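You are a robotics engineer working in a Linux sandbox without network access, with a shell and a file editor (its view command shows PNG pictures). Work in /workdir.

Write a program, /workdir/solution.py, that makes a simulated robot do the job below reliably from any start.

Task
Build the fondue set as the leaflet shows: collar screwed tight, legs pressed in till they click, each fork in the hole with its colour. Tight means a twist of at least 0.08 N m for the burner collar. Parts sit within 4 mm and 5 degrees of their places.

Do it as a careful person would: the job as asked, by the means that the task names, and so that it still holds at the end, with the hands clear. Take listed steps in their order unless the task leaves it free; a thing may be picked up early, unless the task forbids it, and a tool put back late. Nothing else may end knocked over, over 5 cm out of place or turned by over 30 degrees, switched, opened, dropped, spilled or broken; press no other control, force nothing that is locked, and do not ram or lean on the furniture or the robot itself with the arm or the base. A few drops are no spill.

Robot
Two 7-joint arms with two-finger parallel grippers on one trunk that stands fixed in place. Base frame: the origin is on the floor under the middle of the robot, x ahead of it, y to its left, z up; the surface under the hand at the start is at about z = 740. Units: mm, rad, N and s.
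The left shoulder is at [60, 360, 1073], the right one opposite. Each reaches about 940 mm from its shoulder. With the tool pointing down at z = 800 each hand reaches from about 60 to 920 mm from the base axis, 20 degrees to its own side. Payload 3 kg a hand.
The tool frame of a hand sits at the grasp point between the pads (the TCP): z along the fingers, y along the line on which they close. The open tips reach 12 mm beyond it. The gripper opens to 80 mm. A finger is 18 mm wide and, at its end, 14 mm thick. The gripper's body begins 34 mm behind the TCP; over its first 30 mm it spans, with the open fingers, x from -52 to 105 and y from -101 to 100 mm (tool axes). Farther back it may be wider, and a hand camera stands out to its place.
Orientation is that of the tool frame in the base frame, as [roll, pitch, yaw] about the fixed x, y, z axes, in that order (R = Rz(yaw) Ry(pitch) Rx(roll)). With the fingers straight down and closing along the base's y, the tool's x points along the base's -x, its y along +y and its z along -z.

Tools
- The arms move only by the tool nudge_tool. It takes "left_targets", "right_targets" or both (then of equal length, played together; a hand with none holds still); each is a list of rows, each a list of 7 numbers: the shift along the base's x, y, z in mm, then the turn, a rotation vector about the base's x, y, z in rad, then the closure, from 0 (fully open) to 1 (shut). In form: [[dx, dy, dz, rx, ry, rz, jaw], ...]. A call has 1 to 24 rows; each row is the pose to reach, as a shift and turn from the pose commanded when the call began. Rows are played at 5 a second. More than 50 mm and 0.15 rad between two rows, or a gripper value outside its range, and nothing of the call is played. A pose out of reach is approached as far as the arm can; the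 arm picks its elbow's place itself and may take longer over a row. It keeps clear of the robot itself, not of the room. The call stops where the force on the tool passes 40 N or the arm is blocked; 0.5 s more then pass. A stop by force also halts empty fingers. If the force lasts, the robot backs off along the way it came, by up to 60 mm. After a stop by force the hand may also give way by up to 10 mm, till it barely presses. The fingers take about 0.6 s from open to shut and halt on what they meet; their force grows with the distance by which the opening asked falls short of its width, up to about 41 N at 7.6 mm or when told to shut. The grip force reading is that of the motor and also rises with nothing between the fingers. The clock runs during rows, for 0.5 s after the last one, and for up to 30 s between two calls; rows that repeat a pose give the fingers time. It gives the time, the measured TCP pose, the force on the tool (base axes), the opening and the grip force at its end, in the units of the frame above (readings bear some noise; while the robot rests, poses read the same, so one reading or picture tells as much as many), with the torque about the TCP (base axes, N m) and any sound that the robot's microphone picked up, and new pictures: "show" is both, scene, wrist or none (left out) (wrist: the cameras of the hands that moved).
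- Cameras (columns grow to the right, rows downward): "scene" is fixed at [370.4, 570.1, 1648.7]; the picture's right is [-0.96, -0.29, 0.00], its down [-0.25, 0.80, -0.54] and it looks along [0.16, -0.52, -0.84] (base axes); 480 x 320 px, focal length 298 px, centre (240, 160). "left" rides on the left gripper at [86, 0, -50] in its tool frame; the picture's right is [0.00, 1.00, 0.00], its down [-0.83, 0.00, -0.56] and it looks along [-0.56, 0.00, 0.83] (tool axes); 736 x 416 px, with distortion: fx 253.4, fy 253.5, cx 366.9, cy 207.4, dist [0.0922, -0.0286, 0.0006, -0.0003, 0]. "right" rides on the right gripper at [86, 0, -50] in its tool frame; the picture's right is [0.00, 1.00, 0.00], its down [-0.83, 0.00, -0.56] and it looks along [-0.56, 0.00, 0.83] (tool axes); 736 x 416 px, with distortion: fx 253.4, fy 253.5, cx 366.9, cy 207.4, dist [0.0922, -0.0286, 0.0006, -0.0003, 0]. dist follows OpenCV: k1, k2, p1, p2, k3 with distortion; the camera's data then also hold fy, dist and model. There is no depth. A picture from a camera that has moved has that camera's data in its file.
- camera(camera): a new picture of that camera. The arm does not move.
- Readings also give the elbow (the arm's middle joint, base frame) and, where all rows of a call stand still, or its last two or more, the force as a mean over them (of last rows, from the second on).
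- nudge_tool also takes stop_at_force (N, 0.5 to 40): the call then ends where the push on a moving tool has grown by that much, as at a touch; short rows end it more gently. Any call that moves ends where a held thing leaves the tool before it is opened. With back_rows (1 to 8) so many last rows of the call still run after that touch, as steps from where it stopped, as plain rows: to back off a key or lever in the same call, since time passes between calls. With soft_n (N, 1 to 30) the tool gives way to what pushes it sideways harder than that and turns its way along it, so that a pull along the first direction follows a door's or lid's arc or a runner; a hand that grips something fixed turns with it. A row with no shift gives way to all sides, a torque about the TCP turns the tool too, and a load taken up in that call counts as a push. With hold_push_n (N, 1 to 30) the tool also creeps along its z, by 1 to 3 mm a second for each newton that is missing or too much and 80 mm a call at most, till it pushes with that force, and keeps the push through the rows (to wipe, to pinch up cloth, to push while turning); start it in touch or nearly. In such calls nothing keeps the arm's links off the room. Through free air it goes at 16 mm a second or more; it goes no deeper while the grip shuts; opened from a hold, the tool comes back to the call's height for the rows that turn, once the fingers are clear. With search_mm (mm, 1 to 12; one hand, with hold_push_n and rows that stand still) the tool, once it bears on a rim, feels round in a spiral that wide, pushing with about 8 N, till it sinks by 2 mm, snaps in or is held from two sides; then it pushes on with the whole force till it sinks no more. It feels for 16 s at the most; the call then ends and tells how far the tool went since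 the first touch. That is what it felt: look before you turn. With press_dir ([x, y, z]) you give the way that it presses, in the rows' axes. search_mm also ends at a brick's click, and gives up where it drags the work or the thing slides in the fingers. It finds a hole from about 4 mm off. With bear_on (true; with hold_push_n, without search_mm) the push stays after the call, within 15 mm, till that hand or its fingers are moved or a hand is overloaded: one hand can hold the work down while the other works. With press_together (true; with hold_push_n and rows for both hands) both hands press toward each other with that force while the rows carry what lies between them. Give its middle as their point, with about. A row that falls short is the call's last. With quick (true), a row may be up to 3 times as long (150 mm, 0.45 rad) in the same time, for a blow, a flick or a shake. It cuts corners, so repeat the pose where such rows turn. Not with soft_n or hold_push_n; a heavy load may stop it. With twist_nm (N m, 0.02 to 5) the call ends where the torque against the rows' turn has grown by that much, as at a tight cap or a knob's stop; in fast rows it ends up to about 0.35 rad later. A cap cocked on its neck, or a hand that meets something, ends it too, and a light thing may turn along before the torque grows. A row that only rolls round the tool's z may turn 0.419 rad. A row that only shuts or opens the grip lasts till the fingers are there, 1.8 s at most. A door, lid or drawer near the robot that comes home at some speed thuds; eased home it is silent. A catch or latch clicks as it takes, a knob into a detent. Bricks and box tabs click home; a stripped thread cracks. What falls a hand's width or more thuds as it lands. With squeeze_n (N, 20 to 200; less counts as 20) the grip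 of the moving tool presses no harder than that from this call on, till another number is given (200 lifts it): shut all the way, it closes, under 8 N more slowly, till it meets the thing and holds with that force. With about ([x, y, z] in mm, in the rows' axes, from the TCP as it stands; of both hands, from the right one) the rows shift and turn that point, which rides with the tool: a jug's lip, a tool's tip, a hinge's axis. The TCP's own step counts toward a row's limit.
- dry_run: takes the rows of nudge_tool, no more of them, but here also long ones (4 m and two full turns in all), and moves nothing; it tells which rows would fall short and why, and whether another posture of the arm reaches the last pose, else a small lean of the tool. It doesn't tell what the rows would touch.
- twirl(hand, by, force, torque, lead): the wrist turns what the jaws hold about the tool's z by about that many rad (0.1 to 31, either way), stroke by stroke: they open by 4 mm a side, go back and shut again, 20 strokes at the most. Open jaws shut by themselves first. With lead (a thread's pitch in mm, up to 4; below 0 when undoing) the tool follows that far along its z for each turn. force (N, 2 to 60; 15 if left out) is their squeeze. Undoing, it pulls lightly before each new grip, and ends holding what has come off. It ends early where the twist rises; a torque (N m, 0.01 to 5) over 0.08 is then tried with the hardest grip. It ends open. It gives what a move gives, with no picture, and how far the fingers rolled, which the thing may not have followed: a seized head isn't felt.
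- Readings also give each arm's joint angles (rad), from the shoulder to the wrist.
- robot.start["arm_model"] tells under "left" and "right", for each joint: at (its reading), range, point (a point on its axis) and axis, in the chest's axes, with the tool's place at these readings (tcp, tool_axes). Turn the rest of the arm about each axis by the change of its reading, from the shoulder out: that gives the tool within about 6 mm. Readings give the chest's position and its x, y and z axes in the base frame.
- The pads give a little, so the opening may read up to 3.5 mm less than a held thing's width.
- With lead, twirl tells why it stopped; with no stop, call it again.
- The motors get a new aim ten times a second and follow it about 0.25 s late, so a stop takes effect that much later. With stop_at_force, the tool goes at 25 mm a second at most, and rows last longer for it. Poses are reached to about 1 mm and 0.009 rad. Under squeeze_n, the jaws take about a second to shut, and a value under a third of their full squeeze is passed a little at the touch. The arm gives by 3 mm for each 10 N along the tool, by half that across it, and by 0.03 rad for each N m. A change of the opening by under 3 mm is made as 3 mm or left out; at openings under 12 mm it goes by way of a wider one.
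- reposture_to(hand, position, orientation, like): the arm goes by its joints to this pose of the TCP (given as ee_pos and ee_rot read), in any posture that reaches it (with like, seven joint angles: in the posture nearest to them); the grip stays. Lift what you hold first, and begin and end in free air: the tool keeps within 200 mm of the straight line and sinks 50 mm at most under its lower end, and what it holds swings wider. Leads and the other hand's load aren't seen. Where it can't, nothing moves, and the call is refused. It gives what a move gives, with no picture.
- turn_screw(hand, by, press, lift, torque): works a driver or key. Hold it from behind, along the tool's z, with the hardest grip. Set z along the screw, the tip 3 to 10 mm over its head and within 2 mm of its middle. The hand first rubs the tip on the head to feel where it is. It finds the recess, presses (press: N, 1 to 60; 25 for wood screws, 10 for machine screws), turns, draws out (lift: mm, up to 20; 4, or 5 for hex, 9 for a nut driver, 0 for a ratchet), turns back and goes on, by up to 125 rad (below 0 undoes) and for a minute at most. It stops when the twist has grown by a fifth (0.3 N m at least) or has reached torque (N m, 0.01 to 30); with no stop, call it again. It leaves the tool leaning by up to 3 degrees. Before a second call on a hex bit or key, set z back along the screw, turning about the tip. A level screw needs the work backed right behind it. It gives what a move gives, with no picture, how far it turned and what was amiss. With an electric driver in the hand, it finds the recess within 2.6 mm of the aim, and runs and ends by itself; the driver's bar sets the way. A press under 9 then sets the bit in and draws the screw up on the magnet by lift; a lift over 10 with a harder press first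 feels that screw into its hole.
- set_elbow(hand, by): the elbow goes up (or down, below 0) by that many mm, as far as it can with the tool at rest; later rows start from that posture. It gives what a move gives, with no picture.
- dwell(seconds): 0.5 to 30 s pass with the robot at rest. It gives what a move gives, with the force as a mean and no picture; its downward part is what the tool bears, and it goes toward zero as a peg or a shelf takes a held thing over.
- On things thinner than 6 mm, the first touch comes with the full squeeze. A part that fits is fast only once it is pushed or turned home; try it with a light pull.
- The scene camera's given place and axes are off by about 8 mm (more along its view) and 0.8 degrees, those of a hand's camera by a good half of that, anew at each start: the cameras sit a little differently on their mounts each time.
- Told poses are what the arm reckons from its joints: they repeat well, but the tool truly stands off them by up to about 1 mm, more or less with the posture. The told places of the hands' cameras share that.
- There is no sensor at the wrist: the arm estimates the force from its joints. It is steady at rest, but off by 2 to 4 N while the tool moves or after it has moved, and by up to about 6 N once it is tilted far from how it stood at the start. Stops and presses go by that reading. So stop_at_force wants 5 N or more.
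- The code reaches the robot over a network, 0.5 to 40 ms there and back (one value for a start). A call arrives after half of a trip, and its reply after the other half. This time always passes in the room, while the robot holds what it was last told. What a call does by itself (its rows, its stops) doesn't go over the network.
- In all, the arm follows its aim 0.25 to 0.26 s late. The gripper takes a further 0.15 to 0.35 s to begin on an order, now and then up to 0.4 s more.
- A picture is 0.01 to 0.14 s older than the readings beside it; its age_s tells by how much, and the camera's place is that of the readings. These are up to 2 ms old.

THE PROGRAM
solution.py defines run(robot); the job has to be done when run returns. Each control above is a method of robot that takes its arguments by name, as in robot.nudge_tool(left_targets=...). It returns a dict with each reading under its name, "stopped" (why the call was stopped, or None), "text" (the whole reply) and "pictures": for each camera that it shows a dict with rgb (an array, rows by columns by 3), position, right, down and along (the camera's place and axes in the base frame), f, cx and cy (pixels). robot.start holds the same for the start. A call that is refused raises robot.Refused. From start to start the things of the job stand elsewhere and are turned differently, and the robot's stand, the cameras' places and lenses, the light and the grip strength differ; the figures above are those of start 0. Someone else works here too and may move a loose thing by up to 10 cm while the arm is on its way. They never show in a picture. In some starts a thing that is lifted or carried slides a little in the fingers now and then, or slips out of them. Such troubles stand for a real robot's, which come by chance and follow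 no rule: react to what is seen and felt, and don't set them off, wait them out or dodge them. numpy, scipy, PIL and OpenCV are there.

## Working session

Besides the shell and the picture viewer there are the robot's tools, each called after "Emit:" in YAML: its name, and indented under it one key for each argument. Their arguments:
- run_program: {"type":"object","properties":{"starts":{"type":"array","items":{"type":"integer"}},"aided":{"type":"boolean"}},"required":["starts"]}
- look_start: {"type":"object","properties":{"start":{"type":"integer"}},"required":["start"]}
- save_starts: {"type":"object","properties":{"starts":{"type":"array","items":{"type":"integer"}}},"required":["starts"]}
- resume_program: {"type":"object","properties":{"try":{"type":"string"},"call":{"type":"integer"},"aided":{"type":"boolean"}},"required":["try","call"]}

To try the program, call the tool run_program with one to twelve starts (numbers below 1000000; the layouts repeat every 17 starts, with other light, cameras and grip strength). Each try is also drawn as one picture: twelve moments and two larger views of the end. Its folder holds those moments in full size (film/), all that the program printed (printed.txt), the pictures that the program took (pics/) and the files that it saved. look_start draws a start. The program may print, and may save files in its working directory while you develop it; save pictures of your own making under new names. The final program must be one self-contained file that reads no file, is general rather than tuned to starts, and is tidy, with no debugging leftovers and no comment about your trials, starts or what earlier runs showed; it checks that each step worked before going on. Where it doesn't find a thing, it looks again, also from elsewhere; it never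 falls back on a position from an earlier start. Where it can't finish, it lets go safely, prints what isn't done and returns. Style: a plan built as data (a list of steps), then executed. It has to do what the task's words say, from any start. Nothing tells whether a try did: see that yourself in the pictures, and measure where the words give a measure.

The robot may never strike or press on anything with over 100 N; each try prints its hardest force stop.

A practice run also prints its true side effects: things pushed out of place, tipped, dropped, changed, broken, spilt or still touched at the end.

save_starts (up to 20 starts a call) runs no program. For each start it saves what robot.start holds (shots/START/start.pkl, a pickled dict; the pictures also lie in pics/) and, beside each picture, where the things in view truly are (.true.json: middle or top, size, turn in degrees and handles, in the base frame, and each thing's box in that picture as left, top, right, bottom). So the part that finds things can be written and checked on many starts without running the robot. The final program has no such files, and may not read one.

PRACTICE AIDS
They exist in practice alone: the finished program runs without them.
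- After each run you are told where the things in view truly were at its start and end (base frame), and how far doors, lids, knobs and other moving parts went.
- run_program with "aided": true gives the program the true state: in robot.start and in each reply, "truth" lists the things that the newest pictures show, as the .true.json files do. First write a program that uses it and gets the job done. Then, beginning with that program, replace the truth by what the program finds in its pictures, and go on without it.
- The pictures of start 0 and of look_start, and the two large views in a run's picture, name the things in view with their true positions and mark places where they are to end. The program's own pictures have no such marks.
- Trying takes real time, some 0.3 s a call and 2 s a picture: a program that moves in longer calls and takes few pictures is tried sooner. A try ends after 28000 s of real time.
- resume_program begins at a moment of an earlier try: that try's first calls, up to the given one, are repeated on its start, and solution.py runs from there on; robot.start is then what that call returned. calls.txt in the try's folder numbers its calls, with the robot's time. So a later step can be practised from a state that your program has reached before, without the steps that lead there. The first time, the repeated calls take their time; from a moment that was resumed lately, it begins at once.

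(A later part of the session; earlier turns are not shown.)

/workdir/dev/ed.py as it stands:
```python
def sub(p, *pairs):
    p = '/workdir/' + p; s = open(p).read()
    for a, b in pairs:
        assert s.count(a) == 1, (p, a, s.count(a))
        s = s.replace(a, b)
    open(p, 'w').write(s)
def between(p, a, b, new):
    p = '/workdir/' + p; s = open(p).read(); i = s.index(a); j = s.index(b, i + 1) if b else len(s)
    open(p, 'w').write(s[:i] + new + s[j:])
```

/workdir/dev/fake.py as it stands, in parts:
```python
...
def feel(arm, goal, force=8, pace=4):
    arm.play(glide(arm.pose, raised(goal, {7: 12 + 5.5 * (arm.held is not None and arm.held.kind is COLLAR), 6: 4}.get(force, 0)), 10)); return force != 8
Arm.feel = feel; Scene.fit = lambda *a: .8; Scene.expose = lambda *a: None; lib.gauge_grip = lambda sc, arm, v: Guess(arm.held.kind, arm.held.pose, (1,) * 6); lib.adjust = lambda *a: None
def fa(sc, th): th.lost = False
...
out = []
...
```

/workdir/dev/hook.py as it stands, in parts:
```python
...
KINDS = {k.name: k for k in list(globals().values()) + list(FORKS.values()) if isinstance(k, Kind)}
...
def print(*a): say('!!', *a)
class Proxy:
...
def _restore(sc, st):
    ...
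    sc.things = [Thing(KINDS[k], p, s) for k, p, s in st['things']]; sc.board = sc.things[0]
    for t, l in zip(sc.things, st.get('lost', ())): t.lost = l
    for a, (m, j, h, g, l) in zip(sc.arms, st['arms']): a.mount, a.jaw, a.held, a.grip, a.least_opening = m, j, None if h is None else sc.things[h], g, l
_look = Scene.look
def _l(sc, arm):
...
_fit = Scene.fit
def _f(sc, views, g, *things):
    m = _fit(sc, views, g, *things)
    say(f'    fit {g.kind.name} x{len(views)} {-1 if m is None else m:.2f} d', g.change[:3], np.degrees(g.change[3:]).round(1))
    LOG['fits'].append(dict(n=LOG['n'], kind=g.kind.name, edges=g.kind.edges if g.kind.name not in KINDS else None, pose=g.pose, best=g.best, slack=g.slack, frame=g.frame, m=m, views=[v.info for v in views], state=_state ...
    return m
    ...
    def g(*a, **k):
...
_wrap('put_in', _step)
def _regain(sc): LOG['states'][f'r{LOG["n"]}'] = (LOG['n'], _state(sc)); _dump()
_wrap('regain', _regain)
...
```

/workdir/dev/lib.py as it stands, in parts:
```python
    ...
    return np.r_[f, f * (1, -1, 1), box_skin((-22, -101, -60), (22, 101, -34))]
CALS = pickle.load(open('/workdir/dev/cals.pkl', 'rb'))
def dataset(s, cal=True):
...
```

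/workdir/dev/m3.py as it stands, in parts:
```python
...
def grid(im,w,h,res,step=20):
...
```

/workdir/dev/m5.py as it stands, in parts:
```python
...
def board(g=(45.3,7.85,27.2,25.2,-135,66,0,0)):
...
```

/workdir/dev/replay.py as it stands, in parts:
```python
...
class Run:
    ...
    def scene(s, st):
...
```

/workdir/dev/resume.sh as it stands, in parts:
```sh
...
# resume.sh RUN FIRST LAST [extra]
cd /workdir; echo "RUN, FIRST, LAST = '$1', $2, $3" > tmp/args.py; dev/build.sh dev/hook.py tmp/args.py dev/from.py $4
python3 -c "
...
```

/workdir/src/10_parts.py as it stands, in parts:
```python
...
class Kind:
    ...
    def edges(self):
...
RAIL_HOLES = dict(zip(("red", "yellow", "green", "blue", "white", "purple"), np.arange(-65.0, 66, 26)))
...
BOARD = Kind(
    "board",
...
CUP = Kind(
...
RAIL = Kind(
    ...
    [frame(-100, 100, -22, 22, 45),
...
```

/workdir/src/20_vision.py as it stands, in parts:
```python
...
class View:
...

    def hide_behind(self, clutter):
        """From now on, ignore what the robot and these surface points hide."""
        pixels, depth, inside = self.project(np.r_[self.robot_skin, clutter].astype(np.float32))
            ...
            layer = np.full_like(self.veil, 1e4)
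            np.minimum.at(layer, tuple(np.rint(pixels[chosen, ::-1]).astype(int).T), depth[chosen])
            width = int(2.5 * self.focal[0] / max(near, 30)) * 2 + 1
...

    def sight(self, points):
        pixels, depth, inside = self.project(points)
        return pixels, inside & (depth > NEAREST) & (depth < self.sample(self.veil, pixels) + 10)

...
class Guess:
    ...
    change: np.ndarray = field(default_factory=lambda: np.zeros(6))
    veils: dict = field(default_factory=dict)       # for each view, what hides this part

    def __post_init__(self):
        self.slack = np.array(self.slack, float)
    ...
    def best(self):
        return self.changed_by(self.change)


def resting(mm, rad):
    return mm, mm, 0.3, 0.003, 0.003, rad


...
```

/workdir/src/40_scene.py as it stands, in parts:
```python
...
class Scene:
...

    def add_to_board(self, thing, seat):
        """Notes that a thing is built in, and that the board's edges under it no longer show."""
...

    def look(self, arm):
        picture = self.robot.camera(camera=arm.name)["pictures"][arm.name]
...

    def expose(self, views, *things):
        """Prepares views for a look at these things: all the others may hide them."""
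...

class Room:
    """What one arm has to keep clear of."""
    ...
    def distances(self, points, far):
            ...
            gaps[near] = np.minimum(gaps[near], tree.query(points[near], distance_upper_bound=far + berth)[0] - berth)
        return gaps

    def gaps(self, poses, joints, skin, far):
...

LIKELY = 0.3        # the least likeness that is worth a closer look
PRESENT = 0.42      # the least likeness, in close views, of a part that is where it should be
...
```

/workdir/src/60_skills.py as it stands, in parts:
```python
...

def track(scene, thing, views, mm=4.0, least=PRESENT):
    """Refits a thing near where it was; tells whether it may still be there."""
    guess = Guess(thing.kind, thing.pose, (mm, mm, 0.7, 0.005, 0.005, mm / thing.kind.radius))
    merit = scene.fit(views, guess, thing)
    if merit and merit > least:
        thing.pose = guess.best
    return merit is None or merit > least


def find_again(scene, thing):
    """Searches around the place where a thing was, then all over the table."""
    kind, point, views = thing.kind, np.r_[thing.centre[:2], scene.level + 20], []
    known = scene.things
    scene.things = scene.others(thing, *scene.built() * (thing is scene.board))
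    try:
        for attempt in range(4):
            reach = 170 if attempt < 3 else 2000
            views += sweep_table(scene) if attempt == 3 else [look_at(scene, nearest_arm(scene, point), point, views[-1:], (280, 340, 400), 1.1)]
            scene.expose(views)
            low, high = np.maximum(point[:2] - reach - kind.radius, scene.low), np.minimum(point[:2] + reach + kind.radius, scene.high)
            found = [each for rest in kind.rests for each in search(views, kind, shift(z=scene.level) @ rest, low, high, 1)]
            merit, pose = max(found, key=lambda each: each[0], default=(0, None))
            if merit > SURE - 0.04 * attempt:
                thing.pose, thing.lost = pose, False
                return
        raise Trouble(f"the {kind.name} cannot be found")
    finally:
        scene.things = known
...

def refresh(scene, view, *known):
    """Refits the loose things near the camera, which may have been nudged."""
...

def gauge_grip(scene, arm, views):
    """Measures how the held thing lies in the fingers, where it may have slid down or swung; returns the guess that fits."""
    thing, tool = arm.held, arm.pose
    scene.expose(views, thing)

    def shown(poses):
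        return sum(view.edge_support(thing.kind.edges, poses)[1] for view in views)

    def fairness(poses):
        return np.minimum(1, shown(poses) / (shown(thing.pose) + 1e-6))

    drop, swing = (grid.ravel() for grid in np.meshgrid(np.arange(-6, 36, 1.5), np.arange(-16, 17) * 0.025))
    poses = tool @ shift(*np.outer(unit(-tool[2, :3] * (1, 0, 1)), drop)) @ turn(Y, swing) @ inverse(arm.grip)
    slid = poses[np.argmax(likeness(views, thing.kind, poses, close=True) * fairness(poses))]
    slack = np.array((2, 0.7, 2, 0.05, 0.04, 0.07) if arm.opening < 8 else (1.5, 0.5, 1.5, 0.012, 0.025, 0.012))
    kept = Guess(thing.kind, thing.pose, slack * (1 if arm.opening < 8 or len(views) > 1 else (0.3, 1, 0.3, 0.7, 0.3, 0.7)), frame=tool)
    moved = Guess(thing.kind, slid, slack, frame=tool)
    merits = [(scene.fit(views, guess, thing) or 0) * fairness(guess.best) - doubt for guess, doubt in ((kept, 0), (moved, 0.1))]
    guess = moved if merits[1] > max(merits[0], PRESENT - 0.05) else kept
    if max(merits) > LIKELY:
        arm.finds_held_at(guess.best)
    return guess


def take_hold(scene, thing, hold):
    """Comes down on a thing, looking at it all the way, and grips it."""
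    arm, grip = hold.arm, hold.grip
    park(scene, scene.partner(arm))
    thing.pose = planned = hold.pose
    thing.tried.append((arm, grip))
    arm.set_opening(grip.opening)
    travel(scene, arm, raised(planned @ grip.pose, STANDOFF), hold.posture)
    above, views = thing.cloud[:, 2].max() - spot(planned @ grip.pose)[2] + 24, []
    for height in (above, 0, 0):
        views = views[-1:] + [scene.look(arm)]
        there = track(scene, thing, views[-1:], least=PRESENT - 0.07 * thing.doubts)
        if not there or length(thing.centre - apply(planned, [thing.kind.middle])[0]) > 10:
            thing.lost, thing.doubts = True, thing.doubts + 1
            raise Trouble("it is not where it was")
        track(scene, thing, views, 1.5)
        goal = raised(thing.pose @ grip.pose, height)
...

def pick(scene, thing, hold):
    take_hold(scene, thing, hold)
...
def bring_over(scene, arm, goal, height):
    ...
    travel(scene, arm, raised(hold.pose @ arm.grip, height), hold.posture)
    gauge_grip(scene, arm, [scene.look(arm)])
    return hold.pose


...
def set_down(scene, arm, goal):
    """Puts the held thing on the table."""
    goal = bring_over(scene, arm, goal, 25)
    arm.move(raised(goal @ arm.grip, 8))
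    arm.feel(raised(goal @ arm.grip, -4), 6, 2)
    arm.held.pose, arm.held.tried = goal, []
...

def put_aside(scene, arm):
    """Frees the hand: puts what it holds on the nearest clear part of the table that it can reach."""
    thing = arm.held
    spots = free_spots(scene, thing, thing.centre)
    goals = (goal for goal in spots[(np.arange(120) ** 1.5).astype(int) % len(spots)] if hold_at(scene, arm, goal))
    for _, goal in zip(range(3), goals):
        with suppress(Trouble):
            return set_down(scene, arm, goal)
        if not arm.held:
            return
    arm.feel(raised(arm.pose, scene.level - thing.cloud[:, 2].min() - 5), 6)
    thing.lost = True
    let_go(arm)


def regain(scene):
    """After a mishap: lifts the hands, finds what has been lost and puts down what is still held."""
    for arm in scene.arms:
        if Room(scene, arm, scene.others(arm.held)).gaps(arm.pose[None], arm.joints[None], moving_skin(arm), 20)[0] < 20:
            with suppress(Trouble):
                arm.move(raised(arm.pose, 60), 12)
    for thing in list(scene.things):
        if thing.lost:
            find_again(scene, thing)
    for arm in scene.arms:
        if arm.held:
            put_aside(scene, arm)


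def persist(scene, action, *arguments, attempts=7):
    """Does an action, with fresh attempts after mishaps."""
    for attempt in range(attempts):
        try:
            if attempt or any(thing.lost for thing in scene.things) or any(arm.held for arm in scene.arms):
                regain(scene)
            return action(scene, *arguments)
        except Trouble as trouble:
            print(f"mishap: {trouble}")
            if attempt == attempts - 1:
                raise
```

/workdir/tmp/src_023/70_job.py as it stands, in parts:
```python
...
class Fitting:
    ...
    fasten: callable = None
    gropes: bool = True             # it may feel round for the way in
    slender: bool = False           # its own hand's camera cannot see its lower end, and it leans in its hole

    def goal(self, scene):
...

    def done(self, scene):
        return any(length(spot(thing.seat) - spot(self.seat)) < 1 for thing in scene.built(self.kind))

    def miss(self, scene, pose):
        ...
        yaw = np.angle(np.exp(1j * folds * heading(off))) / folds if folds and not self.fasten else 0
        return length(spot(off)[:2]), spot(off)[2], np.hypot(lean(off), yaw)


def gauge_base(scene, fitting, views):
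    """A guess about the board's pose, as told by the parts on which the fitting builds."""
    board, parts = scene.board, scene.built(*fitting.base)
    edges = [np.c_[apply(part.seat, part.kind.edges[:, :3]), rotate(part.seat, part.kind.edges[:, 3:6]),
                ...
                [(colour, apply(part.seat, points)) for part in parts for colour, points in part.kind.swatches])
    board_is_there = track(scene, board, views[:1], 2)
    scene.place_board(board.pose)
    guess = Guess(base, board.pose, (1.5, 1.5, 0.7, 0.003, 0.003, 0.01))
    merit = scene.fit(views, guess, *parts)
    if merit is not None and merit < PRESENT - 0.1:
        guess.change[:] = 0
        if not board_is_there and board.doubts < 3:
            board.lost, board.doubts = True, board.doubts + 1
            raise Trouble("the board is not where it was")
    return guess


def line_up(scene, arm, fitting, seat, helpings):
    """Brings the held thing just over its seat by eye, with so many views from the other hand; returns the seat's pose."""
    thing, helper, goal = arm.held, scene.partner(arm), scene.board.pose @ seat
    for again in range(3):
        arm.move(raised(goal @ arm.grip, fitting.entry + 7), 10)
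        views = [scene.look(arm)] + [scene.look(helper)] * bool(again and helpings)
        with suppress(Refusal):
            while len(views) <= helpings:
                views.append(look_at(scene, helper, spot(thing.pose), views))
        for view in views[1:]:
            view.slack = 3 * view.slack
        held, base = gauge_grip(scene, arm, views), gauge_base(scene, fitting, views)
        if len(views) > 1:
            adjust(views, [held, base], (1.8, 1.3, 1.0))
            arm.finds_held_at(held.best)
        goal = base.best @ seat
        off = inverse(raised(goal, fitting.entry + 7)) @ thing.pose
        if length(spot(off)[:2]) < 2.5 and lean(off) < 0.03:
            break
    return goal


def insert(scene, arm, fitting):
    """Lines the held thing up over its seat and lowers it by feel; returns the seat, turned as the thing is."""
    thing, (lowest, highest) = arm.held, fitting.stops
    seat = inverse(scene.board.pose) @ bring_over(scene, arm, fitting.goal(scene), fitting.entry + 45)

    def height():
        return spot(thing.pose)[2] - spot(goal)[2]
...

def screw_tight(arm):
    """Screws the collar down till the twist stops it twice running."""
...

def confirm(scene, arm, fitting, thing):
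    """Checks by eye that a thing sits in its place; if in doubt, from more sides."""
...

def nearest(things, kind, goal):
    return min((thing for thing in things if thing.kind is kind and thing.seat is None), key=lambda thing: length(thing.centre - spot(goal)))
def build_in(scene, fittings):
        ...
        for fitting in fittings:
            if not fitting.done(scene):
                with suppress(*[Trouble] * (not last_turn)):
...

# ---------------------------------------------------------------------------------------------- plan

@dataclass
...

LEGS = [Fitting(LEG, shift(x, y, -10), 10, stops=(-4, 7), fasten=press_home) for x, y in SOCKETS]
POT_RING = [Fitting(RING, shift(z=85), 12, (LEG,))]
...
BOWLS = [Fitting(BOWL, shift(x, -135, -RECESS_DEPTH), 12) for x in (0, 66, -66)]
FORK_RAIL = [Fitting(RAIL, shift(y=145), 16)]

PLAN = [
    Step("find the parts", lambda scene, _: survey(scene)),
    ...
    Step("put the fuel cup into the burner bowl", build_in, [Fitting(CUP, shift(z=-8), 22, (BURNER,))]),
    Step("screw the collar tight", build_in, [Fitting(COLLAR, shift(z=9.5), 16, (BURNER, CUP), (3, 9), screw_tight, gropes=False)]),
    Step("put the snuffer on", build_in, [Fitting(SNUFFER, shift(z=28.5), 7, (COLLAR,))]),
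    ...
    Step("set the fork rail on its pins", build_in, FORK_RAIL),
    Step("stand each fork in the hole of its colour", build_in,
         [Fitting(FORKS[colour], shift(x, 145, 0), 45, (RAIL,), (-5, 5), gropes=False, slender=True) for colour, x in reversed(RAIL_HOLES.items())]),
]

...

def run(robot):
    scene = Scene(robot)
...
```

```bash
cd /workdir; cat > tmp/e1.py <<'EOF'
import sys; sys.path.insert(0, '/workdir/dev')
from ed import *
sub('src/20_vision.py',
 ('''    def hide_behind(self, clutter):
        """From now on, ignore what the robot and these surface points hide."""''',
  '''    def hide_behind(self, clutter, allowance):
        """From now on, ignore what lies more than the allowance behind the robot or these surface points."""'''),
 ("tuple(np.rint(pixels[chosen, ::-1]).astype(int).T), depth[chosen])", "tuple(np.rint(pixels[chosen, ::-1]).astype(int).T), depth[chosen] + allowance)"),
 ("(depth < self.sample(self.veil, pixels) + 10)", "(depth < self.sample(self.veil, pixels))"),
 ('''    veils: dict = field(default_factory=dict)       # for each view, what hides this part
''', '''    veils: dict = field(default_factory=dict)       # for each view, what hides this part
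    merit: float = None                             # its likeness once it is fitted, unless it is out of sight
'''),
 ('''        return self.changed_by(self.change)

''', '''        return self.changed_by(self.change)

    def refuted(self, least):
        return self.merit is not None and self.merit < least

'''))
between('src/40_scene.py', '    def add_to_board', '    def look(', '''    def set_seat(self, thing, seat):
        """Notes that a thing is built in, or with None that it is not. The board's edges under built things do not show."""
        thing.seat, bare = seat, np.ones(len(BOARD.edges), bool)
        for part in self.built()[1:]:
            bare &= cKDTree(apply(part.seat, part.kind.skin)).query(BOARD.edges[:, :3])[0] > 5
        self.board.kind = replace(BOARD, outlines=[BOARD.edges[bare]], hub=0)
        self.place_board(self.board.pose)

''')
between('src/40_scene.py', '    def expose(', 'class Room', '''    def expose(self, views, *things, allowance=10.0):
        """Prepares views for a look at these things: all the others may hide them."""
        clutter = np.concatenate([np.zeros((0, 3))] + [thing.cloud for thing in self.others(*things)])
        for view in views:
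            view.hide_behind(clutter, allowance)

    def fit(self, views, guess, *things):
        """Improves and judges a guess about these things, if enough of them shows; returns the guess."""
        self.expose(views, *things)
        if max(view.edge_support(guess.kind.edges, guess.pose)[1] for view in views) >= 0.05:
            guess.veils = {view: view.veil for view in views}
            home_in(views, guess)
            with remounted(views, adjust(views, [guess])):
                guess.merit = likeness(views, guess.kind, guess.best, close=True)
        return guess


''')
between('src/60_skills.py', 'def track(', 'def refresh(', '''def track(scene, thing, views, mm=4.0, least=PRESENT):
    """Refits a thing near where it was, if the views bear that out; returns the guess."""
    guess = scene.fit(views, Guess(thing.kind, thing.pose, (mm, mm, 0.7, 0.005, 0.005, mm / thing.kind.radius)), thing)
    if not guess.refuted(least):
        thing.pose = guess.best
        scene.place_board(scene.board.pose)
    return guess


def find_again(scene, thing):
    """Searches around the place where a thing was, then all over the table."""
    kind, point, views = thing.kind, np.r_[thing.centre[:2], scene.level + 20], []
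    for attempt in range(4):
        reach = 170 if attempt < 3 else 2000
        views += sweep_table(scene) if attempt == 3 else [look_at(scene, nearest_arm(scene, point), point, views[-1:], (280, 340, 400), 1.1)]
        scene.expose(views, thing, allowance=0)
        low, high = np.maximum(point[:2] - reach - kind.radius, scene.low), np.minimum(point[:2] + reach + kind.radius, scene.high)
        found = [each for rest in kind.rests for each in search(views, kind, shift(z=scene.level) @ rest, low, high, 1)]
        merit, pose = max(found, key=lambda each: each[0], default=(0, None))
        if attempt and merit > SURE - 0.04 * attempt:
            thing.pose, thing.lost = pose, False
            scene.place_board(scene.board.pose)
            return
    raise Trouble(f"the {kind.name} cannot be found")


''')
between('src/60_skills.py', 'def gauge_grip(', 'def pick(', '''def gauge_grip(scene, arm, views):
    """Measures how the held thing lies in the fingers, where it may have slid down or swung; returns the guess that fits."""
    thing, tool, alone = arm.held, arm.pose, len(views) == 1
    slack = np.array((2, 0.7, 2, 0.05, 0.04, 0.07) if arm.opening < 8 else (1.5, 0.5, 1.5, 0.012, 0.025, 0.012))
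    kept = Guess(thing.kind, thing.pose, slack * ((0.3, 1, 0.3, 0.7, 0.3, 0.7) if alone and arm.opening > 8 else 1), frame=tool)
    if alone and thing.kind.awkward:
        return kept
    scene.expose(views, thing)

    def shown(poses):
        return sum(view.edge_support(thing.kind.edges, poses)[1] for view in views)

    def fairness(poses):
        return np.minimum(1, shown(poses) / (shown(thing.pose) + 1e-6))

    drop, swing = (grid.ravel() for grid in np.meshgrid(np.arange(-6, 36, 1.5), np.linspace(-0.4, 0.4, 33) if alone else np.linspace(-1.2, 1.2, 121)))
    poses = tool @ shift(*np.outer(unit(-tool[2, :3] * (1, 0, 1)), drop)) @ turn(Y, swing) @ inverse(arm.grip)
    moved = Guess(thing.kind, poses[np.argmax(likeness(views, thing.kind, poses, close=True) * fairness(poses))], slack, frame=tool)
    merits = [(scene.fit(views, guess, thing).merit or 0) * fairness(guess.best) - doubt for guess, doubt in ((kept, 0), (moved, 0.1))]
    guess = moved if merits[1] > max(merits[0], PRESENT - 0.05) else kept
    if max(merits) > LIKELY:
        arm.finds_held_at(guess.best)
    else:
        kept.change[:] = 0
    return guess


def widest_opening(scene, thing, hold):
    """The opening of the fingers for the way down to a thing, as wide as its neighbours allow."""
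    room, openings = Room(scene, hold.arm, scene.others(thing), False), np.linspace(hold.grip.opening, hold.grip.width + LEAST_SPARE, 5)
    tools = raised(hold.pose @ hold.grip.pose, np.array([3, 12, 35]))
    gaps = np.array([room.distances(apply(tools, hand_skin(opening)), 3.5).min() for opening in openings])
    return openings[np.argmax(gaps > gaps[-1] - 0.1)]


def take_hold(scene, thing, hold):
    """Comes down on a thing, looking at it all the way, and grips it."""
    arm, grip, opening = hold.arm, hold.grip, widest_opening(scene, thing, hold)
    if any(each.held for each in scene.arms):
        raise Trouble("a hand is not free")
    park(scene, scene.partner(arm))
    thing.pose = planned = hold.pose
    thing.tried.append((arm, grip))
    arm.set_opening(opening)
    travel(scene, arm, raised(planned @ grip.pose, STANDOFF), hold.posture)
    above, least, views = thing.cloud[:, 2].max() - spot(planned @ grip.pose)[2] + 24, PRESENT - 0.07 * thing.doubts, []
    for height in (above, 0, 0):
        views = views[-1:] + [scene.look(arm)]
        gone = track(scene, thing, views[-1:], least=least).refuted(least if height else min(least, ABSENT))
        if gone or length(thing.centre - apply(planned, [thing.kind.middle])[0]) > 10:
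            thing.lost, thing.doubts = True, thing.doubts + 1
            raise Trouble("it is not where it was")
        track(scene, thing, views, 1.5)
        goal = raised(thing.pose @ grip.pose, height)
        if height:
            refresh(scene, views[-1], thing)
            arm.move(goal)
        elif length(spot(goal) - spot(arm.pose)) > 1.5:
            over = raised(goal, spot(arm.pose)[2] - spot(goal)[2])
            if length(spot(over) - spot(arm.pose)) > 1.5:
                arm.move(over, 5)
            if arm.feel(goal):
                thing.lost = True
                raise Trouble("the fingers met something")
    arm.set_opening(0, squeeze_n=20 if thing.kind is CUP else 200)
    if not max(grip.width - 5, 1.5) < arm.opening < grip.width + 4:
        arm.set_opening(opening)
        thing.lost = True
        raise Trouble("the fingers missed it")
    taken = inverse(thing.pose) @ arm.pose
    taken = taken @ shift(y=spot(inverse(taken) @ grip.pose)[1])
    arm.grip = swung(taken, np.cross(taken[:3, 1], unit(grip.pose[:3, 1] * (1, 1, 0))), spot(taken))
    arm.held, arm.least_opening, arm.sounds = thing, max(arm.opening - 8, 1.2), ""


''')
sub('src/60_skills.py',
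 ('''    gauge_grip(scene, arm, [scene.look(arm)])
    return hold.pose
''', '''    return hold.pose
'''),
 ('''    goal = bring_over(scene, arm, goal, 25)
''', '''    goal = bring_over(scene, arm, goal, 25)
    gauge_grip(scene, arm, [scene.look(arm)])
'''))
between('src/60_skills.py', 'def put_aside(', None, '''def put_aside(scene, arm):
    """Frees the hand: puts what it holds on the nearest clear part of the table that it can reach."""
    spots = free_spots(scene, arm.held, arm.held.centre)
    goals = (goal for goal in spots[(np.arange(120) ** 1.5).astype(int) % len(spots)] if hold_at(scene, arm, goal))
    for _, goal in zip(range(3), goals):
        with suppress(Trouble):
            set_down(scene, arm, goal)
        if not arm.held:
            return


def regain(scene, keep_hold):
    """After a mishap: lifts the hands, frees them unless they are to keep hold, and finds what has been lost."""
    for arm in scene.arms:
        if Room(scene, arm, scene.others(arm.held)).gaps(arm.pose[None], arm.joints[None], moving_skin(arm), 20)[0] < 20:
            for goal in raised(arm.pose, np.array([100, 60, 30])):
                with suppress(Trouble):
                    travel(scene, arm, goal, arm.track(goal[None], arm.joints[None])[0][0])
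                    break
    for arm in scene.arms:
        if arm.held and not keep_hold:
            put_aside(scene, arm)
    for thing in scene.things:
        if thing.lost:
            find_again(scene, thing)


def persist(scene, action, *arguments, attempts=8):
    """Does an action, with fresh attempts after mishaps."""
    for attempt in range(attempts):
        try:
            if attempt or any(thing.lost for thing in scene.things) or any(arm.held for arm in scene.arms):
                regain(scene, keep_hold=attempt % 2 == 1)
            return action(scene, *arguments)
        except Trouble as trouble:
            print(f"mishap: {trouble}")
            if attempt == attempts - 1:
                raise
''')
sub('src/40_scene.py', ('LIKELY = 0.3 ', 'ABSENT = 0.2        # a part with less likeness than this is not there\nLIKELY = 0.3 '))
sub('src/70_job.py',
 ('''    gropes: bool = True             # it may feel round for the way in
    slender: bool = False           # its own hand's camera cannot see its lower end, and it leans in its hole
''', '''    leans: bool = False             # its hole leaves it so much play that it does not stay upright
'''),
 ('''    def done(self, scene):
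        return any(length(spot(thing.seat) - spot(self.seat)) < 1 for thing in scene.built(self.kind))
''', '''    def occupant(self, scene):
        return next((thing for thing in scene.built(self.kind) if length(spot(thing.seat) - spot(self.seat)) < 1), None)
'''),
 ('''        return length(spot(off)[:2]), spot(off)[2], np.hypot(lean(off), yaw)
''', '''        return length(spot(off)[:2]), spot(off)[2], np.hypot(lean(off), yaw)

    def accepts(self, scene, pose):
        sideways, height, angle = self.miss(scene, pose)
        return sideways < 3 + 2 * self.leans and abs(height) < 3 + 2 * self.leans and angle < 0.06 + 0.09 * self.leans
'''),
 ('stops=(-4, 7), fasten', 'stops=(-4, 5.5), fasten'),
 (', screw_tight, gropes=False)', ', screw_tight)'),
 ('gropes=False, slender=True) for colour, x in reversed(RAIL_HOLES.items())]),\n', 'leans=True) for colour, x in reversed(RAIL_HOLES.items())]),\n'),
 ('if not fitting.done(scene):', 'if not fitting.occupant(scene):'))
between('src/70_job.py', '    board_is_there = track', 'def screw_tight', '''    track(scene, board, views[:1], 2)
    guess = scene.fit(views, Guess(base, board.pose, (1.5, 1.5, 0.7, 0.003, 0.003, 0.01)), *parts)
    if guess.refuted(LIKELY):
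        guess.change[:] = 0
        if len(views) > 2 and track(scene, board, views, least=LIKELY).refuted(LIKELY - 0.1 * board.doubts):
            board.lost, board.doubts = True, board.doubts + 1
            raise Trouble("the board is not where it was")
    return guess


def line_up(scene, arm, fitting, seat, helpings):
    """Brings the held thing just over its seat by eye; returns the seat's pose.

    The other hand lends so many views, and more where the thing or its base is hard to make out.
    """
    thing, helper, goal, views = arm.held, scene.partner(arm), scene.board.pose @ seat, []
    for _ in range(5):
        views = [scene.look(arm)] + [scene.look(helper) for _ in views[1:2]]
        with suppress(Refusal):
            while len(views) <= helpings:
                views.append(look_at(scene, helper, spot(raised(goal, fitting.entry + 12)), views))
        for view in views[1:]:
            view.slack = 3 * view.slack
        held, base = gauge_grip(scene, arm, views), gauge_base(scene, fitting, views)
        if held.refuted(LIKELY) or base.refuted(LIKELY):
            if helpings < 2:
                helpings += 1
                continue
        elif len(views) > 1:
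            adjust(views, [held, base], (1.8, 1.3, 1.0))
            arm.finds_held_at(held.best)
        goal = base.best @ seat
        off = inverse(raised(goal, fitting.entry + 7)) @ thing.pose
        if length(spot(off) * (1, 1, 0.5)) < 2.5 and lean(off) < 0.03:
            break
        arm.move(raised(goal @ arm.grip, fitting.entry + 7), 10)
    return goal


TAPS = np.r_[[np.zeros(3)], hoop(1.0, 0, 5), hoop(1.9, 0, 8)][:, :2]       # where the way in is felt for


def insert(scene, arm, fitting):
    """Lines the held thing up over its seat and lowers it by feel; returns the seat, turned as the thing is."""
    thing, (lowest, highest) = arm.held, fitting.stops
    seat = inverse(scene.board.pose) @ bring_over(scene, arm, fitting.goal(scene), fitting.entry + 45)
    for attempt in range(3):
        goal = line_up(scene, arm, fitting, seat, min(thing.kind.awkward + attempt, 2))
        for x, y in TAPS if attempt else TAPS[:6]:
            arm.move(shift(x, y, fitting.entry + 4) @ goal @ arm.grip, 5)
            arm.feel(shift(x, y, -12) @ goal @ arm.grip, 7, 2.5)
            height = spot(thing.pose)[2] - spot(goal)[2]
            if lowest < height < highest:
                park(scene, scene.partner(arm))
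                return seat
            arm.move(raised(arm.pose, max(fitting.entry + 4 - height, 4)), 8)
            if height <= lowest:
                break
    raise Trouble("it does not go in")


''')
between('src/70_job.py', 'def confirm(', 'def nearest(', '''def confirm(scene, fitting, thing, views):
    """Checks by eye that a thing sits in its place; where the views leave doubt, it adds some from other sides."""
    for extra in range(4):
        if len(views) > fitting.leans:
            track(scene, scene.board, views, 2)
            if fitting.leans:
                guess = Guess(thing.kind, thing.pose, (1, 1, 1.5, 0.06, 0.06, 0.01), frame=raised(thing.pose, fitting.entry / 2))
            else:
                guess = Guess(thing.kind, thing.pose, (2, 2, 2, 0.03, 0.03, 0.05))
            present = (scene.fit(views, guess, thing).merit or 0) > PRESENT - 0.03 * extra
            if present and fitting.accepts(scene, guess.best):
                return
        if extra < 3:
            views = views[-2:] + [look_at(scene, nearest_arm(scene, thing.centre), thing.centre, views[-1:] * extra, (200, 260, 330))]
    scene.set_seat(thing, None)
    thing.pose, thing.lost = guess.best, not present
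    raise Trouble("it does not sit right")


def fetch(scene, thing, goal):
    """Takes a thing up with a grip that suits its goal, by way of the table if need be; returns the arm."""
    for arm in scene.arms:
        if arm.held is thing:
            return arm
    for _ in range(4):
        hold, stop = plan_carry(scene, thing, goal)
        pick(scene, thing, hold)
        if stop is None:
            return hold.arm
        set_down(scene, hold.arm, stop)
    raise Trouble("no grip suits its place")


def grip_in_place(scene, thing):
    """Grips a thing where it stands; returns the arm."""
    rooms = [Room(scene, arm, scene.others(thing), mind_partner=False) for arm in scene.arms]
    hold = best_of(cheapest(Stance(room, thing.kind, thing.pose, GRIPS[thing.kind], thing.tried)) for room in rooms)
    if not hold:
        raise Trouble("no hand can take it")
    take_hold(scene, thing, hold)
    return hold.arm


def put_in(scene, fitting, thing):
    """Builds one thing in and checks it. What stands in its place already is at most gripped anew, to be fastened."""
    sideways, height, angle = fitting.miss(scene, thing.pose)
    if thing.seat is not None or not fitting.fasten and fitting.accepts(scene, thing.pose):
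        scene.set_seat(thing, fitting.seat)
        return confirm(scene, fitting, thing, [])
    if fitting.fasten and sideways < 3 and height < fitting.stops[1] and angle < 0.08:
        arm, seat = grip_in_place(scene, thing), fitting.seat
    else:
        arm = fetch(scene, thing, fitting.goal(scene))
        seat = insert(scene, arm, fitting)
    try:
        if fitting.fasten:
            if min(length(spot(grip.pose) - spot(arm.grip)) for grip in GRIPS[thing.kind] if not grip.cost) > 8:
                raise Trouble("it needs a better grip")
            fitting.fasten(arm)
        if fitting.leans:
            lean_over(scene, arm)
        scene.set_seat(thing, seat)
    finally:
        if arm.held:
            let_go(arm)
    confirm(scene, fitting, thing, [scene.look(arm)])


''')
sub('src/70_job.py',
 ('''# ---------------------------------------------------------------------------------------------- plan
''', '''def look_over(scene, fittings):
    """Checks once more the parts that only lie in their places, and puts right what has come out."""
    views = []
    for point in apply(scene.board.pose, [(0, 145, 90), (0, -100, 40)]):
        for _ in range(2):
            with suppress(Trouble):
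                views.append(look_at(scene, nearest_arm(scene, point), point, views[-1:], (260, 330, 400)))
    for fitting in fittings:
        with suppress(Trouble):
            confirm(scene, fitting, fitting.occupant(scene), views)
    build_in(scene, fittings)


# ---------------------------------------------------------------------------------------------- plan
'''),
 ('''FORK_RAIL = [Fitting(RAIL, shift(y=145), 16)]
''', '''FORK_RAIL = [Fitting(RAIL, shift(y=145), 16)]
FORK_SET = [Fitting(FORKS[colour], shift(x, 145, 0), 45, (RAIL,), (-5, 5), leans=True) for colour, x in reversed(RAIL_HOLES.items())]
'''))
between('src/70_job.py', '    Step("stand each fork', 'def run(', '''    Step("stand each fork in the hole of its colour", build_in, FORK_SET),
    Step("look the set over", look_over, CHEESE_POT + BOWLS + FORK_RAIL + FORK_SET),
]


def withdraw(scene):
    """Leaves the hands empty and clear of the work; what cannot be put aside is lowered till it bears on something."""
    for arm in scene.arms:
        with suppress(Trouble):
            if arm.held:
                put_aside(scene, arm)
            if arm.held:
                arm.feel(raised(arm.pose, scene.level - arm.held.cloud[:, 2].min() - 5), 6)
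                let_go(arm)
    for arm in scene.arms:
        with suppress(Trouble):
            park(scene, arm)


''')
sub('dev/hook.py',
 ("    m = _fit(sc, views, g, *things)\n", "    m = _fit(sc, views, g, *things).merit\n"),
 ("    return m\nScene.fit", "    return g\nScene.fit"),
 ("edges=g.kind.edges if g.kind.name not in KINDS else None", "edges=g.kind.edges if g.kind is not KINDS.get(g.kind.name) else None"),
 ("def _regain(sc):", "def _regain(sc, keep_hold):"),
 ("    for t, l in zip(sc.things, st.get('lost', ())): t.lost = l\n", "    for t, l in zip(sc.things, st.get('lost', ())): t.lost = l\n    sc.set_seat(sc.board, np.eye(4))\n"))
sub('dev/fake.py', ("Scene.fit = lambda *a: .8; Scene.expose = lambda *a: None;", "Scene.fit = lambda sc, v, g, *a: (setattr(g, 'merit', .8), g)[1]; Scene.expose = lambda *a, **k: None;"))
EOF
python3 tmp/e1.py; grep -n "slender\|gropes\|\.done(\|hide_behind" src/*.py dev/*.py; cat dev/t11.py dev/lib.py dev/replay.py
```

```text
src/20_vision.py:82:    def hide_behind(self, clutter, allowance):
src/40_scene.py:69:            view.hide_behind(clutter, allowance)
dev/lib.py:20:        v.hide_behind(np.zeros((0, 3))); out.append(v)
dev/t1.py:12:        for v in W: v.hide_behind(cl)
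dev/t2.py:10:    v=View(P,tool,NOM@twist(np.r_[e[:3],e[3:]/100]),h,apply(tool,fingers0(80))); v.hide_behind(np.zeros((0,3))); return v
dev/t5.py:16:        for v in W[:8]: v.hide_behind(np.concatenate(cloud))
# offline planner test on true layouts
from lib import *
class Fake:
    class Refused(Exception): pass
    def __init__(s, n): s.start = pickle.load(open(f'/workdir/shots/{n}/start.pkl', 'rb'))
def world(n):
    sc = Scene(Fake(n)); V, T = dataset(n)
    sc.low, sc.high = table_outline(V[:8], 740); sc.floor = 740
    sc.things = [Thing(*truth_pose(t)) for t in T if t['name'] not in ('stand leg','burner collar')]
    sc.board = [t for t in sc.things if t.kind is BOARD][0]; sc.board.seat = np.eye(4)
    for k in (COLLAR, LEAFLET, LEG_BLOCK): sc.expose(V[:8]); sc.things.append(Thing(k, search(V[:8], k, shift(z=740) @ k.rests[0], sc.low + 10, sc.high - 30, 1)[0][1]))
    sc.things += [Thing(LEG, sc.things[-1].pose @ h) for h in BLOCK_HOLES]
    racks = np.array([sc.loose(kind)[0].pose for kind in FORKS.values()]) @ inverse(FORK_IN_RACK)
    sc.things.append(Thing(FORK_RACK, shift(*np.median(spot(racks), 0)) @ turn(Z, np.median(heading(racks)))))
    return sc
def cached(n):
    f = f'/workdir/tmp/world{n}.pkl'
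    if not os.path.exists(f):
        sc = world(n); pickle.dump((sc.low, sc.high, [(t.kind.name, t.pose) for t in sc.things]), open(f, 'wb'))
    sc = Scene(Fake(n)); sc.low, sc.high, L = pickle.load(open(f, 'rb')); sc.floor = 740
    K = {k.name: k for k in list(globals().values()) + list(FORKS.values()) if isinstance(k, Kind)}
    sc.things = [Thing(K[a], p) for a, p in L]; sc.board = [t for t in sc.things if t.kind is BOARD][0]; sc.board.seat = np.eye(4)
    return sc
if __name__ == '__main__':
  for n in map(int, sys.argv[1:]):
    sc = cached(n); out = f'{n}:'; t0 = time.time()
    import lib
    def pk(sc, th, h): globals()['cur'] = th, h
    def sd(sc, arm, stop): global out; cur[0].pose = stop; out += f' <{cur[0].kind.name[:4]}{arm.name[0].upper()}{cur[1].cost:.1f} {spot(stop)[0]:.0f},{spot(stop)[1]:.0f}>'
    lib.pick, lib.set_down = pk, sd
    for i, st in enumerate(PLAN):
        if i == 4:
            try: bring_near(sc, PLAN[4:])
            except Trouble as e: out += f'[!!near {e}]'
        goal = sc.board.pose @ st.seat
        th = min(sc.loose(st.kind), key=lambda e: length(e.centre - spot(goal))); out += f' {st.kind.name.split()[-1][:3] if "fork" not in st.kind.name else st.kind.name[:3]}'
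        try:
            for hop in range(3):
                h, stop = plan_carry(sc, th, goal)
                out += f'{h.arm.name[0].upper()}{h.cost:.1f}'
                if st.kind is RAIL or st.kind in FORKS.values(): out += f'({np.degrees(np.arccos(-h.grip.pose[2,2])):.0f}' + (f',{h.grip.pose[0,3]:.0f})' if st.kind is RAIL else f'{"u" if h.grip.pose[2,0]>0 else "d"})')
                if stop is None: break
                th.pose = stop; out += '>'
        except Trouble as e: out += f'[!!{e}]'
        th.pose, th.seat = goal, st.seat
    print(n,out[out.index('snu')+7:].replace('leg',''), f'{time.time()-t0:.0f}s', flush=True)
import sys, glob, pickle, time, os
for _f in sorted(glob.glob('/workdir/src/*.py')):
    exec(compile(open(_f).read(), _f, 'exec'), globals())
np.set_printoptions(precision=2, suppress=True, linewidth=200)
def save(n, im): cv2.imwrite(f'/workdir/tmp/{n}.png', np.ascontiguousarray(im[..., ::-1]))
NOM = np.array([[0, -.8274, -.5616, 86], [1, 0, 0, 0], [0, -.5616, .8274, -50], [0, 0, 0, 1.]])
def P4(p, R):
    M = np.eye(4); M[:3, :3] = R; M[:3, 3] = p; return M
def fingers0(op):
    f = np.r_[box_skin((-10, 0, -6), (10, 14, 12)), box_skin((-10, 4, -20), (10, 20, -6)), box_skin((-10, 6, -36), (10, 26, -20))] + (0, op / 2, 0)
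    return np.r_[f, f * (1, -1, 1), box_skin((-22, -101, -60), (22, 101, -34))]
CALS = pickle.load(open('/workdir/dev/cals.pkl', 'rb'))
def dataset(s, cal=True):
    D, T, A = pickle.load(open(glob.glob(f'/workdir/runs/00[67]_start{s}/data.pkl')[0], 'rb'))
    out = []
    for tag, h, P, pose, op in D:
        e = CALS[s][4:10] if h == 'left' else CALS[s][10:16]
        tool = P4(*pose)
        v = View(P, tool, NOM @ twist(np.r_[e[:3], e[3:] / 100]) if cal else NOM, h, apply(tool, fingers0(op))); v.tag = tag
        v.hide_behind(np.zeros((0, 3))); out.append(v)
    return out, T
def truth_pose(t, table=740):
    n = t['name']; c = np.array(t['centre'], float); yaw = np.radians(t['yaw']); base = shift(c[0], c[1], table)
    if n == 'fondue board': return BOARD, base @ turn(Z, yaw + np.pi / 2) @ shift(z=BOARD_TOP)
    if n == 'burner bowl': return BURNER, base @ turn(Z, yaw + np.pi / 2) @ shift(29.3)
    if n == 'cheese pot': return POT, base @ turn(Z, yaw - np.pi / 2) @ shift(-39.5)
    if n == 'fork rail': return RAIL, base @ turn(Z, yaw + np.pi / 2)
    if n == 'stand leg': return LEG, base @ shift(z=7)
    if 'dipping' in n: return FORKS[n.split()[0]], base @ turn(Z, yaw + np.pi / 2) @ shift(107.5, 0, 20) @ LYING
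    k = {'fuel cup': CUP, 'snuffer': SNUFFER, 'pot ring': RING, 'pickle bowl': BOWL, 'burner collar': COLLAR}[n]
    return k, base @ turn(Z, yaw)
def overlay(view, items, size=300, pad=12, full=False):
    pts = []
    for kind, pose in items:
        _, u, _, seen = view.trace(kind.edges, pose); pts.append(u[seen])
    u = np.concatenate(pts) if pts else np.zeros((0, 2))
    if full or not len(u): lo = np.zeros(2, int); hi = view.size
    else: lo = np.maximum(u.min(0) - pad, 0).astype(int); hi = np.minimum(u.max(0) + pad, view.size).astype(int)
    k = size / max(hi - lo)
    im = np.clip(cv2.resize(view.image[lo[1]:hi[1], lo[0]:hi[0]], None, fx=k, fy=k, interpolation=cv2.INTER_CUBIC), 0, 255).astype(np.uint8)
    for q in (u - lo + .5) * k - .5: cv2.circle(im, tuple(int(v) for v in q * 16), 12, (0, 255, 0), -1, cv2.LINE_AA, 4)
    if full: return np.ascontiguousarray(im[::-1, ::-1])
    o = np.zeros((size, size, 3), np.uint8); o[:im.shape[0], :im.shape[1]] = im[:size, :size]; return np.ascontiguousarray(o[::-1, ::-1])
def montage(name, ims, cols):
    ims = list(ims)
    while len(ims) % cols: ims.append(ims[0] * 0)
    save(name, np.vstack([np.hstack(ims[i:i + cols]) for i in range(0, len(ims), cols)]))
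from lib import *
import json
KINDS = {k.name: k for k in list(globals().values()) + list(FORKS.values()) if isinstance(k, Kind)}
class Fake:
    class Refused(Exception): pass
    def __init__(s, n=0): s.start = pickle.load(open(f'/workdir/shots/{n}/start.pkl', 'rb'))
class Run:
    def __init__(s, name):
        s.dir = sorted(glob.glob(f'/workdir/runs/{name}*'))[0]; s.log = pickle.load(open(s.dir + '/log.pkl', 'rb')); s.fits = s.log['fits']
        cams = [int(l.split()[0]) for l in open(s.dir + '/calls.txt') if l.split()[-1] == 'camera']
        pics = sorted((f for f in glob.glob(s.dir + '/pics/*.png') if not os.path.basename(f).startswith('000')), key=lambda f: int(os.path.basename(f).split('_')[0]))
        s.pics = dict(zip(cams[::-1], pics[::-1]))
    def scene(s, st):
        sc = Scene(Fake()); sc.level, sc.floor, sc.low, sc.high = st['level'], st['floor'], st['low'], st['high']
        sc.things = [Thing(KINDS[k], p, q) for k, p, q in st['things']]; sc.board = sc.things[0]
        for a, (m, j, h, g, l) in zip(sc.arms, st['arms']): a.mount, a.jaw, a.held, a.grip, a.least_opening = m, j, None if h is None else sc.things[h], g, l
        return sc
    def view(s, sc, i):
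        f = s.pics[i['n']]; P = json.load(open(f[:-3] + 'json'))
        P['rgb'] = cv2.imread(f)[..., ::-1]; sc.arms[0].readings.update(i['arms'])
        skin = np.concatenate([a.skin() for a in sc.arms])
        return View(P, i['tool'], i['mount'], i['hand'], skin[length(skin - spot(i['tool'] @ i['mount'])) > 45])
    def load(s, n, kind=None, which=0):
        f = [f for f in s.fits if f['n'] == n and (kind is None or kind in f['kind'])][which]; sc = s.scene(f['state']); V = [s.view(sc, i) for i in f['views']]
        things = [sc.things[k] for k in f['things']]; sc.expose(V, *things)
        return f, sc, V, KINDS.get(f['kind']) or Kind('base', np.zeros((1, 3)), [f['edges']]), things
if __name__ == '__main__':
    R = Run(sys.argv[1]); ims = []; size = int(os.environ.get('S', 420))
    for a in sys.argv[2:]:
        n, *k = a.split(':'); f, sc, V, kind, th = R.load(int(n), k[0] if k else None, -1)
        for v in V if os.environ.get('ALL') else V[-1:]: ims.append(overlay(v, [(kind, f['best'])], size, pad=int(os.environ.get('PAD', 15)), full=bool(os.environ.get('FULL'))))
    montage('a', ims, min(len(ims), int(os.environ.get('C', 3))))
```

```bash
cd /workdir; cat > tmp/e2.py <<'EOF'
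import sys; sys.path.insert(0, '/workdir/dev')
from ed import *
sub('src/70_job.py',
 ("(2, 2, 2, 0.03, 0.03, 0.05))", "(2, 2, 2, 0.03, 0.03, 0.16 if fitting.fasten else 0.05))"),
 ("""            if present and fitting.accepts(scene, guess.best):
                return
""", """            if present and fitting.accepts(scene, guess.best):
                return scene.set_seat(thing, thing.seat @ turn(Z, guess.change[5]))
"""))
EOF
python3 tmp/e2.py; sed -i 's/hide_behind(np.zeros((0, 3)))/hide_behind(np.zeros((0, 3)), 10)/' dev/lib.py; sed -i 's/hide_behind(np.concatenate(cloud))/hide_behind(np.concatenate(cloud), 10)/' dev/t5.py
cd dev; export OMP_NUM_THREADS=1; (timeout 570 python3 fake.py 0 1 2 3 4 5 > ../tmp/f1.txt 2>&1 &  timeout 570 python3 fake.py 9 10 11 12 13 14 > ../tmp/f2.txt 2>&1; wait); cat ../tmp/f1.txt ../tmp/f2.txt
```

```text
0: snuR0.5 bowL2.2 > L0.5 R0.5 L0.4 L0.4 rinR0.3 potR0.7 {280,85} bowR0.8 bowR1.3 bowL1.2 raiL4.1 purL3.3(74,150) > purL1.8(74,200) {360,89} whiL3.3(74,150) > whiL1.7(74,200) {360,89} bluL3.1(74,150) > bluL1.7(74,200) {360,76} greR2.0(74,138) {360,90} yelL0.3(74,138) {360,59} redL0.6(74,138) {360,74} {260,90} {260,90} {260,84} {260,90} | 989s sim 65s
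1: snuL0.3 bowR0.5 > L0.3 L0.3 L0.3 L0.5 rinR0.4 potR0.6 {360,86} bowR0.7 bowR0.9 bowL0.9 raiL4.2 purL3.7(74,150) > purL1.7(74,200) {280,75} whiL3.9(74,150) > whiL1.7(74,200) {360,75} bluL2.7(74,200) {360,75} greL1.7(74,204) {360,60} yelL0.3(74,153) {360,60} redL0.4(74,138) {360,75} {260,90} {260,90} {260,88} {260,90} | 984s sim 76s
2: snuR0.5 bowR1.7 > L0.4 L0.5 L0.3 L0.4 rinR0.4 potR0.9 {280,86} bowR0.9 bowR1.3 bowL1.3 raiL4.3 purL3.4(74,150) > purL1.6(74,200) {360,90} whiL2.6(74,200) {360,90} bluL2.4(74,200) {360,90} greL1.0(74,204) {360,60} yelL0.6(74,153) {360,60} redL0.4(74,153) {360,75} {260,90} {260,90} {260,84} {260,90} | 904s sim 59s
3: snuR0.5 bowR1.0 > bowR1.1 > R0.4 R0.4 R0.4 R0.3 rinR0.4 potR0.9 {360,90} bowR0.9 bowR1.1 bowR1.2 raiL4.2 purR3.3(74,200) > purR1.7(74,200) {360,89} whiR4.2(74,200) > whiR1.7(74,200) {360,89} bluL2.7(74,200) {280,61} greL5.2(74,150) > greL1.6(74,200) {360,59} yelL0.5(74,153) {360,59} redL0.6(74,153) {360,74} {260,90} {260,90} {260,88} {260,90} | 988s sim 68s
4: snuR0.4 bowR1.0 > raiL4.2 > R0.5 R0.5 R0.4 R0.5 rinR0.3 potR0.8 {360,89} bowR0.8 bowR1.2 bowL1.8 raiL4.0 purL3.1(74,150) > purL1.8(74,200) {360,90} whiL4.3(74,150) > whiL1.9(74,200) {360,75} bluL3.1(74,150) > bluL1.7(74,200) {360,75} greL1.3(74,204) {360,60} yelL0.6(74,138) {360,60} redL0.5(74,153) {360,75} {260,90} {260,90} {260,84} {260,90} | 970s sim 72s
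5: snuL0.6 bowR1.1 > bowL1.6 > L0.4 L0.5 L0.3 L0.4 rinR0.4 potR1.0 {360,87} bowR0.8 bowR0.8 bowL1.0 raiL4.3 purL2.7(74,200) {360,77} whiL2.8(74,200) {360,88} bluL2.7(74,200) {360,73} greL1.5(74,204) {360,88} yelL0.9(74,153) {360,62} redL0.8(74,153) {360,77} {260,90} {260,90} {260,88} {260,90} | 948s sim 65s
9: snuR0.9 L0.3 L0.3 L0.5 L0.7 rinR0.4 potR0.5 {360,86} bowR1.0 bowL1.5 bowL0.8 raiL3.8 purL5.0(74,150) > purL1.5(74,150) {360,75} whiL3.9(74,150) > whiL1.6(74,200) {360,75} bluL5.6(90,150) > bluL1.6(74,200) {360,75} greR2.2(74,204) {280,73} yelL1.5(74,138) {360,60} redR1.6(74,153) {280,73} {260,90} {260,90} {260,88} {260,90} | 980s sim 77s
10: snuL0.3 L0.3 R0.5 R0.6 R0.7 rinR0.6 potR0.5 {280,84} bowR0.8 bowR1.0 bowL0.7 raiL4.1 purL2.8(74,150) {360,73} whiL3.2(74,150) > whiL1.8(74,200) {360,77} bluL2.7(74,150) > bluL1.6(74,200) {360,77} greL2.2(74,204) {360,58} yelL0.3(74,138) {360,73} redL0.7(74,138) {360,73} {260,90} {260,90} {260,87} {260,90} | 899s sim 68s
11: snuR0.4 bowR1.0 > raiL0.9 > R0.5 R0.5 L0.4 R0.4 rinR0.4 potR0.6 {280,86} bowR1.5 bowR0.9 bowL1.9 raiL4.1 purL2.8(74,150) {360,75} whiL3.8(74,200) > whiL1.8(74,200) {360,75} bluL2.8(74,150) > bluL1.7(74,200) {360,75} greL1.2(74,204) {360,60} yelL0.4(74,153) {360,60} redL0.4(74,153) {360,75} {260,90} {260,90} {260,84} {260,90} | 977s sim 65s
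12: snuR0.5 bowR1.2 > L0.4 R0.4 L0.3 L0.3 rinR0.4 potR0.8 {360,87} bowR1.0 bowR1.1 bowL0.9 raiL4.0 purL3.6(74,150) > purL1.7(74,200) {360,89} whiL4.0(74,150) > whiL1.7(74,200) {360,74} bluL3.4(74,150) > bluL1.6(74,200) {360,74} greR2.1(74,204) {280,75} yelL0.3(74,153) {360,61} redL0.4(74,138) {360,76} {260,90} {260,90} {260,85} {260,90} | 991s sim 69s
13: snuR0.4 bowR1.6 > bowL2.3 > raiL1.5 > R0.5 R0.4 R0.4 R0.4 rinR0.5 potR1.0 {360,71} bowR0.9 bowR1.8 > bowR1.0 bowR0.3 raiL4.0 purL3.5(74,200) > purL1.7(74,200) {360,87} whiL3.7(74,200) > whiL1.7(74,200) {360,87} bluL2.9(74,150) > bluL1.6(74,200) {360,78} greL1.5(74,204) {360,57} yelL0.7(74,138) {360,72} redL0.4(74,138) {360,72} {260,90} {260,90} {260,89} {260,90} | 1017s sim 79s
14: snuR0.4 bowR0.9 > bowR1.8 > L0.5 R0.5 L0.3 L0.4 rinR0.4 potR0.7 {280,88} bowR0.8 bowR1.0 bowL1.2 raiL3.9 purL3.8(74,200) > purL1.7(74,200) {360,88} whiL2.7(74,150) > whiL1.7(74,200) {280,73} bluL2.9(74,200) {360,73} greR1.9(74,138) {360,86} yelL0.3(74,153) {360,62} redL0.3(74,138) {360,77} {260,90} {260,90} {260,85} {260,90} | 1011s sim 78s
```

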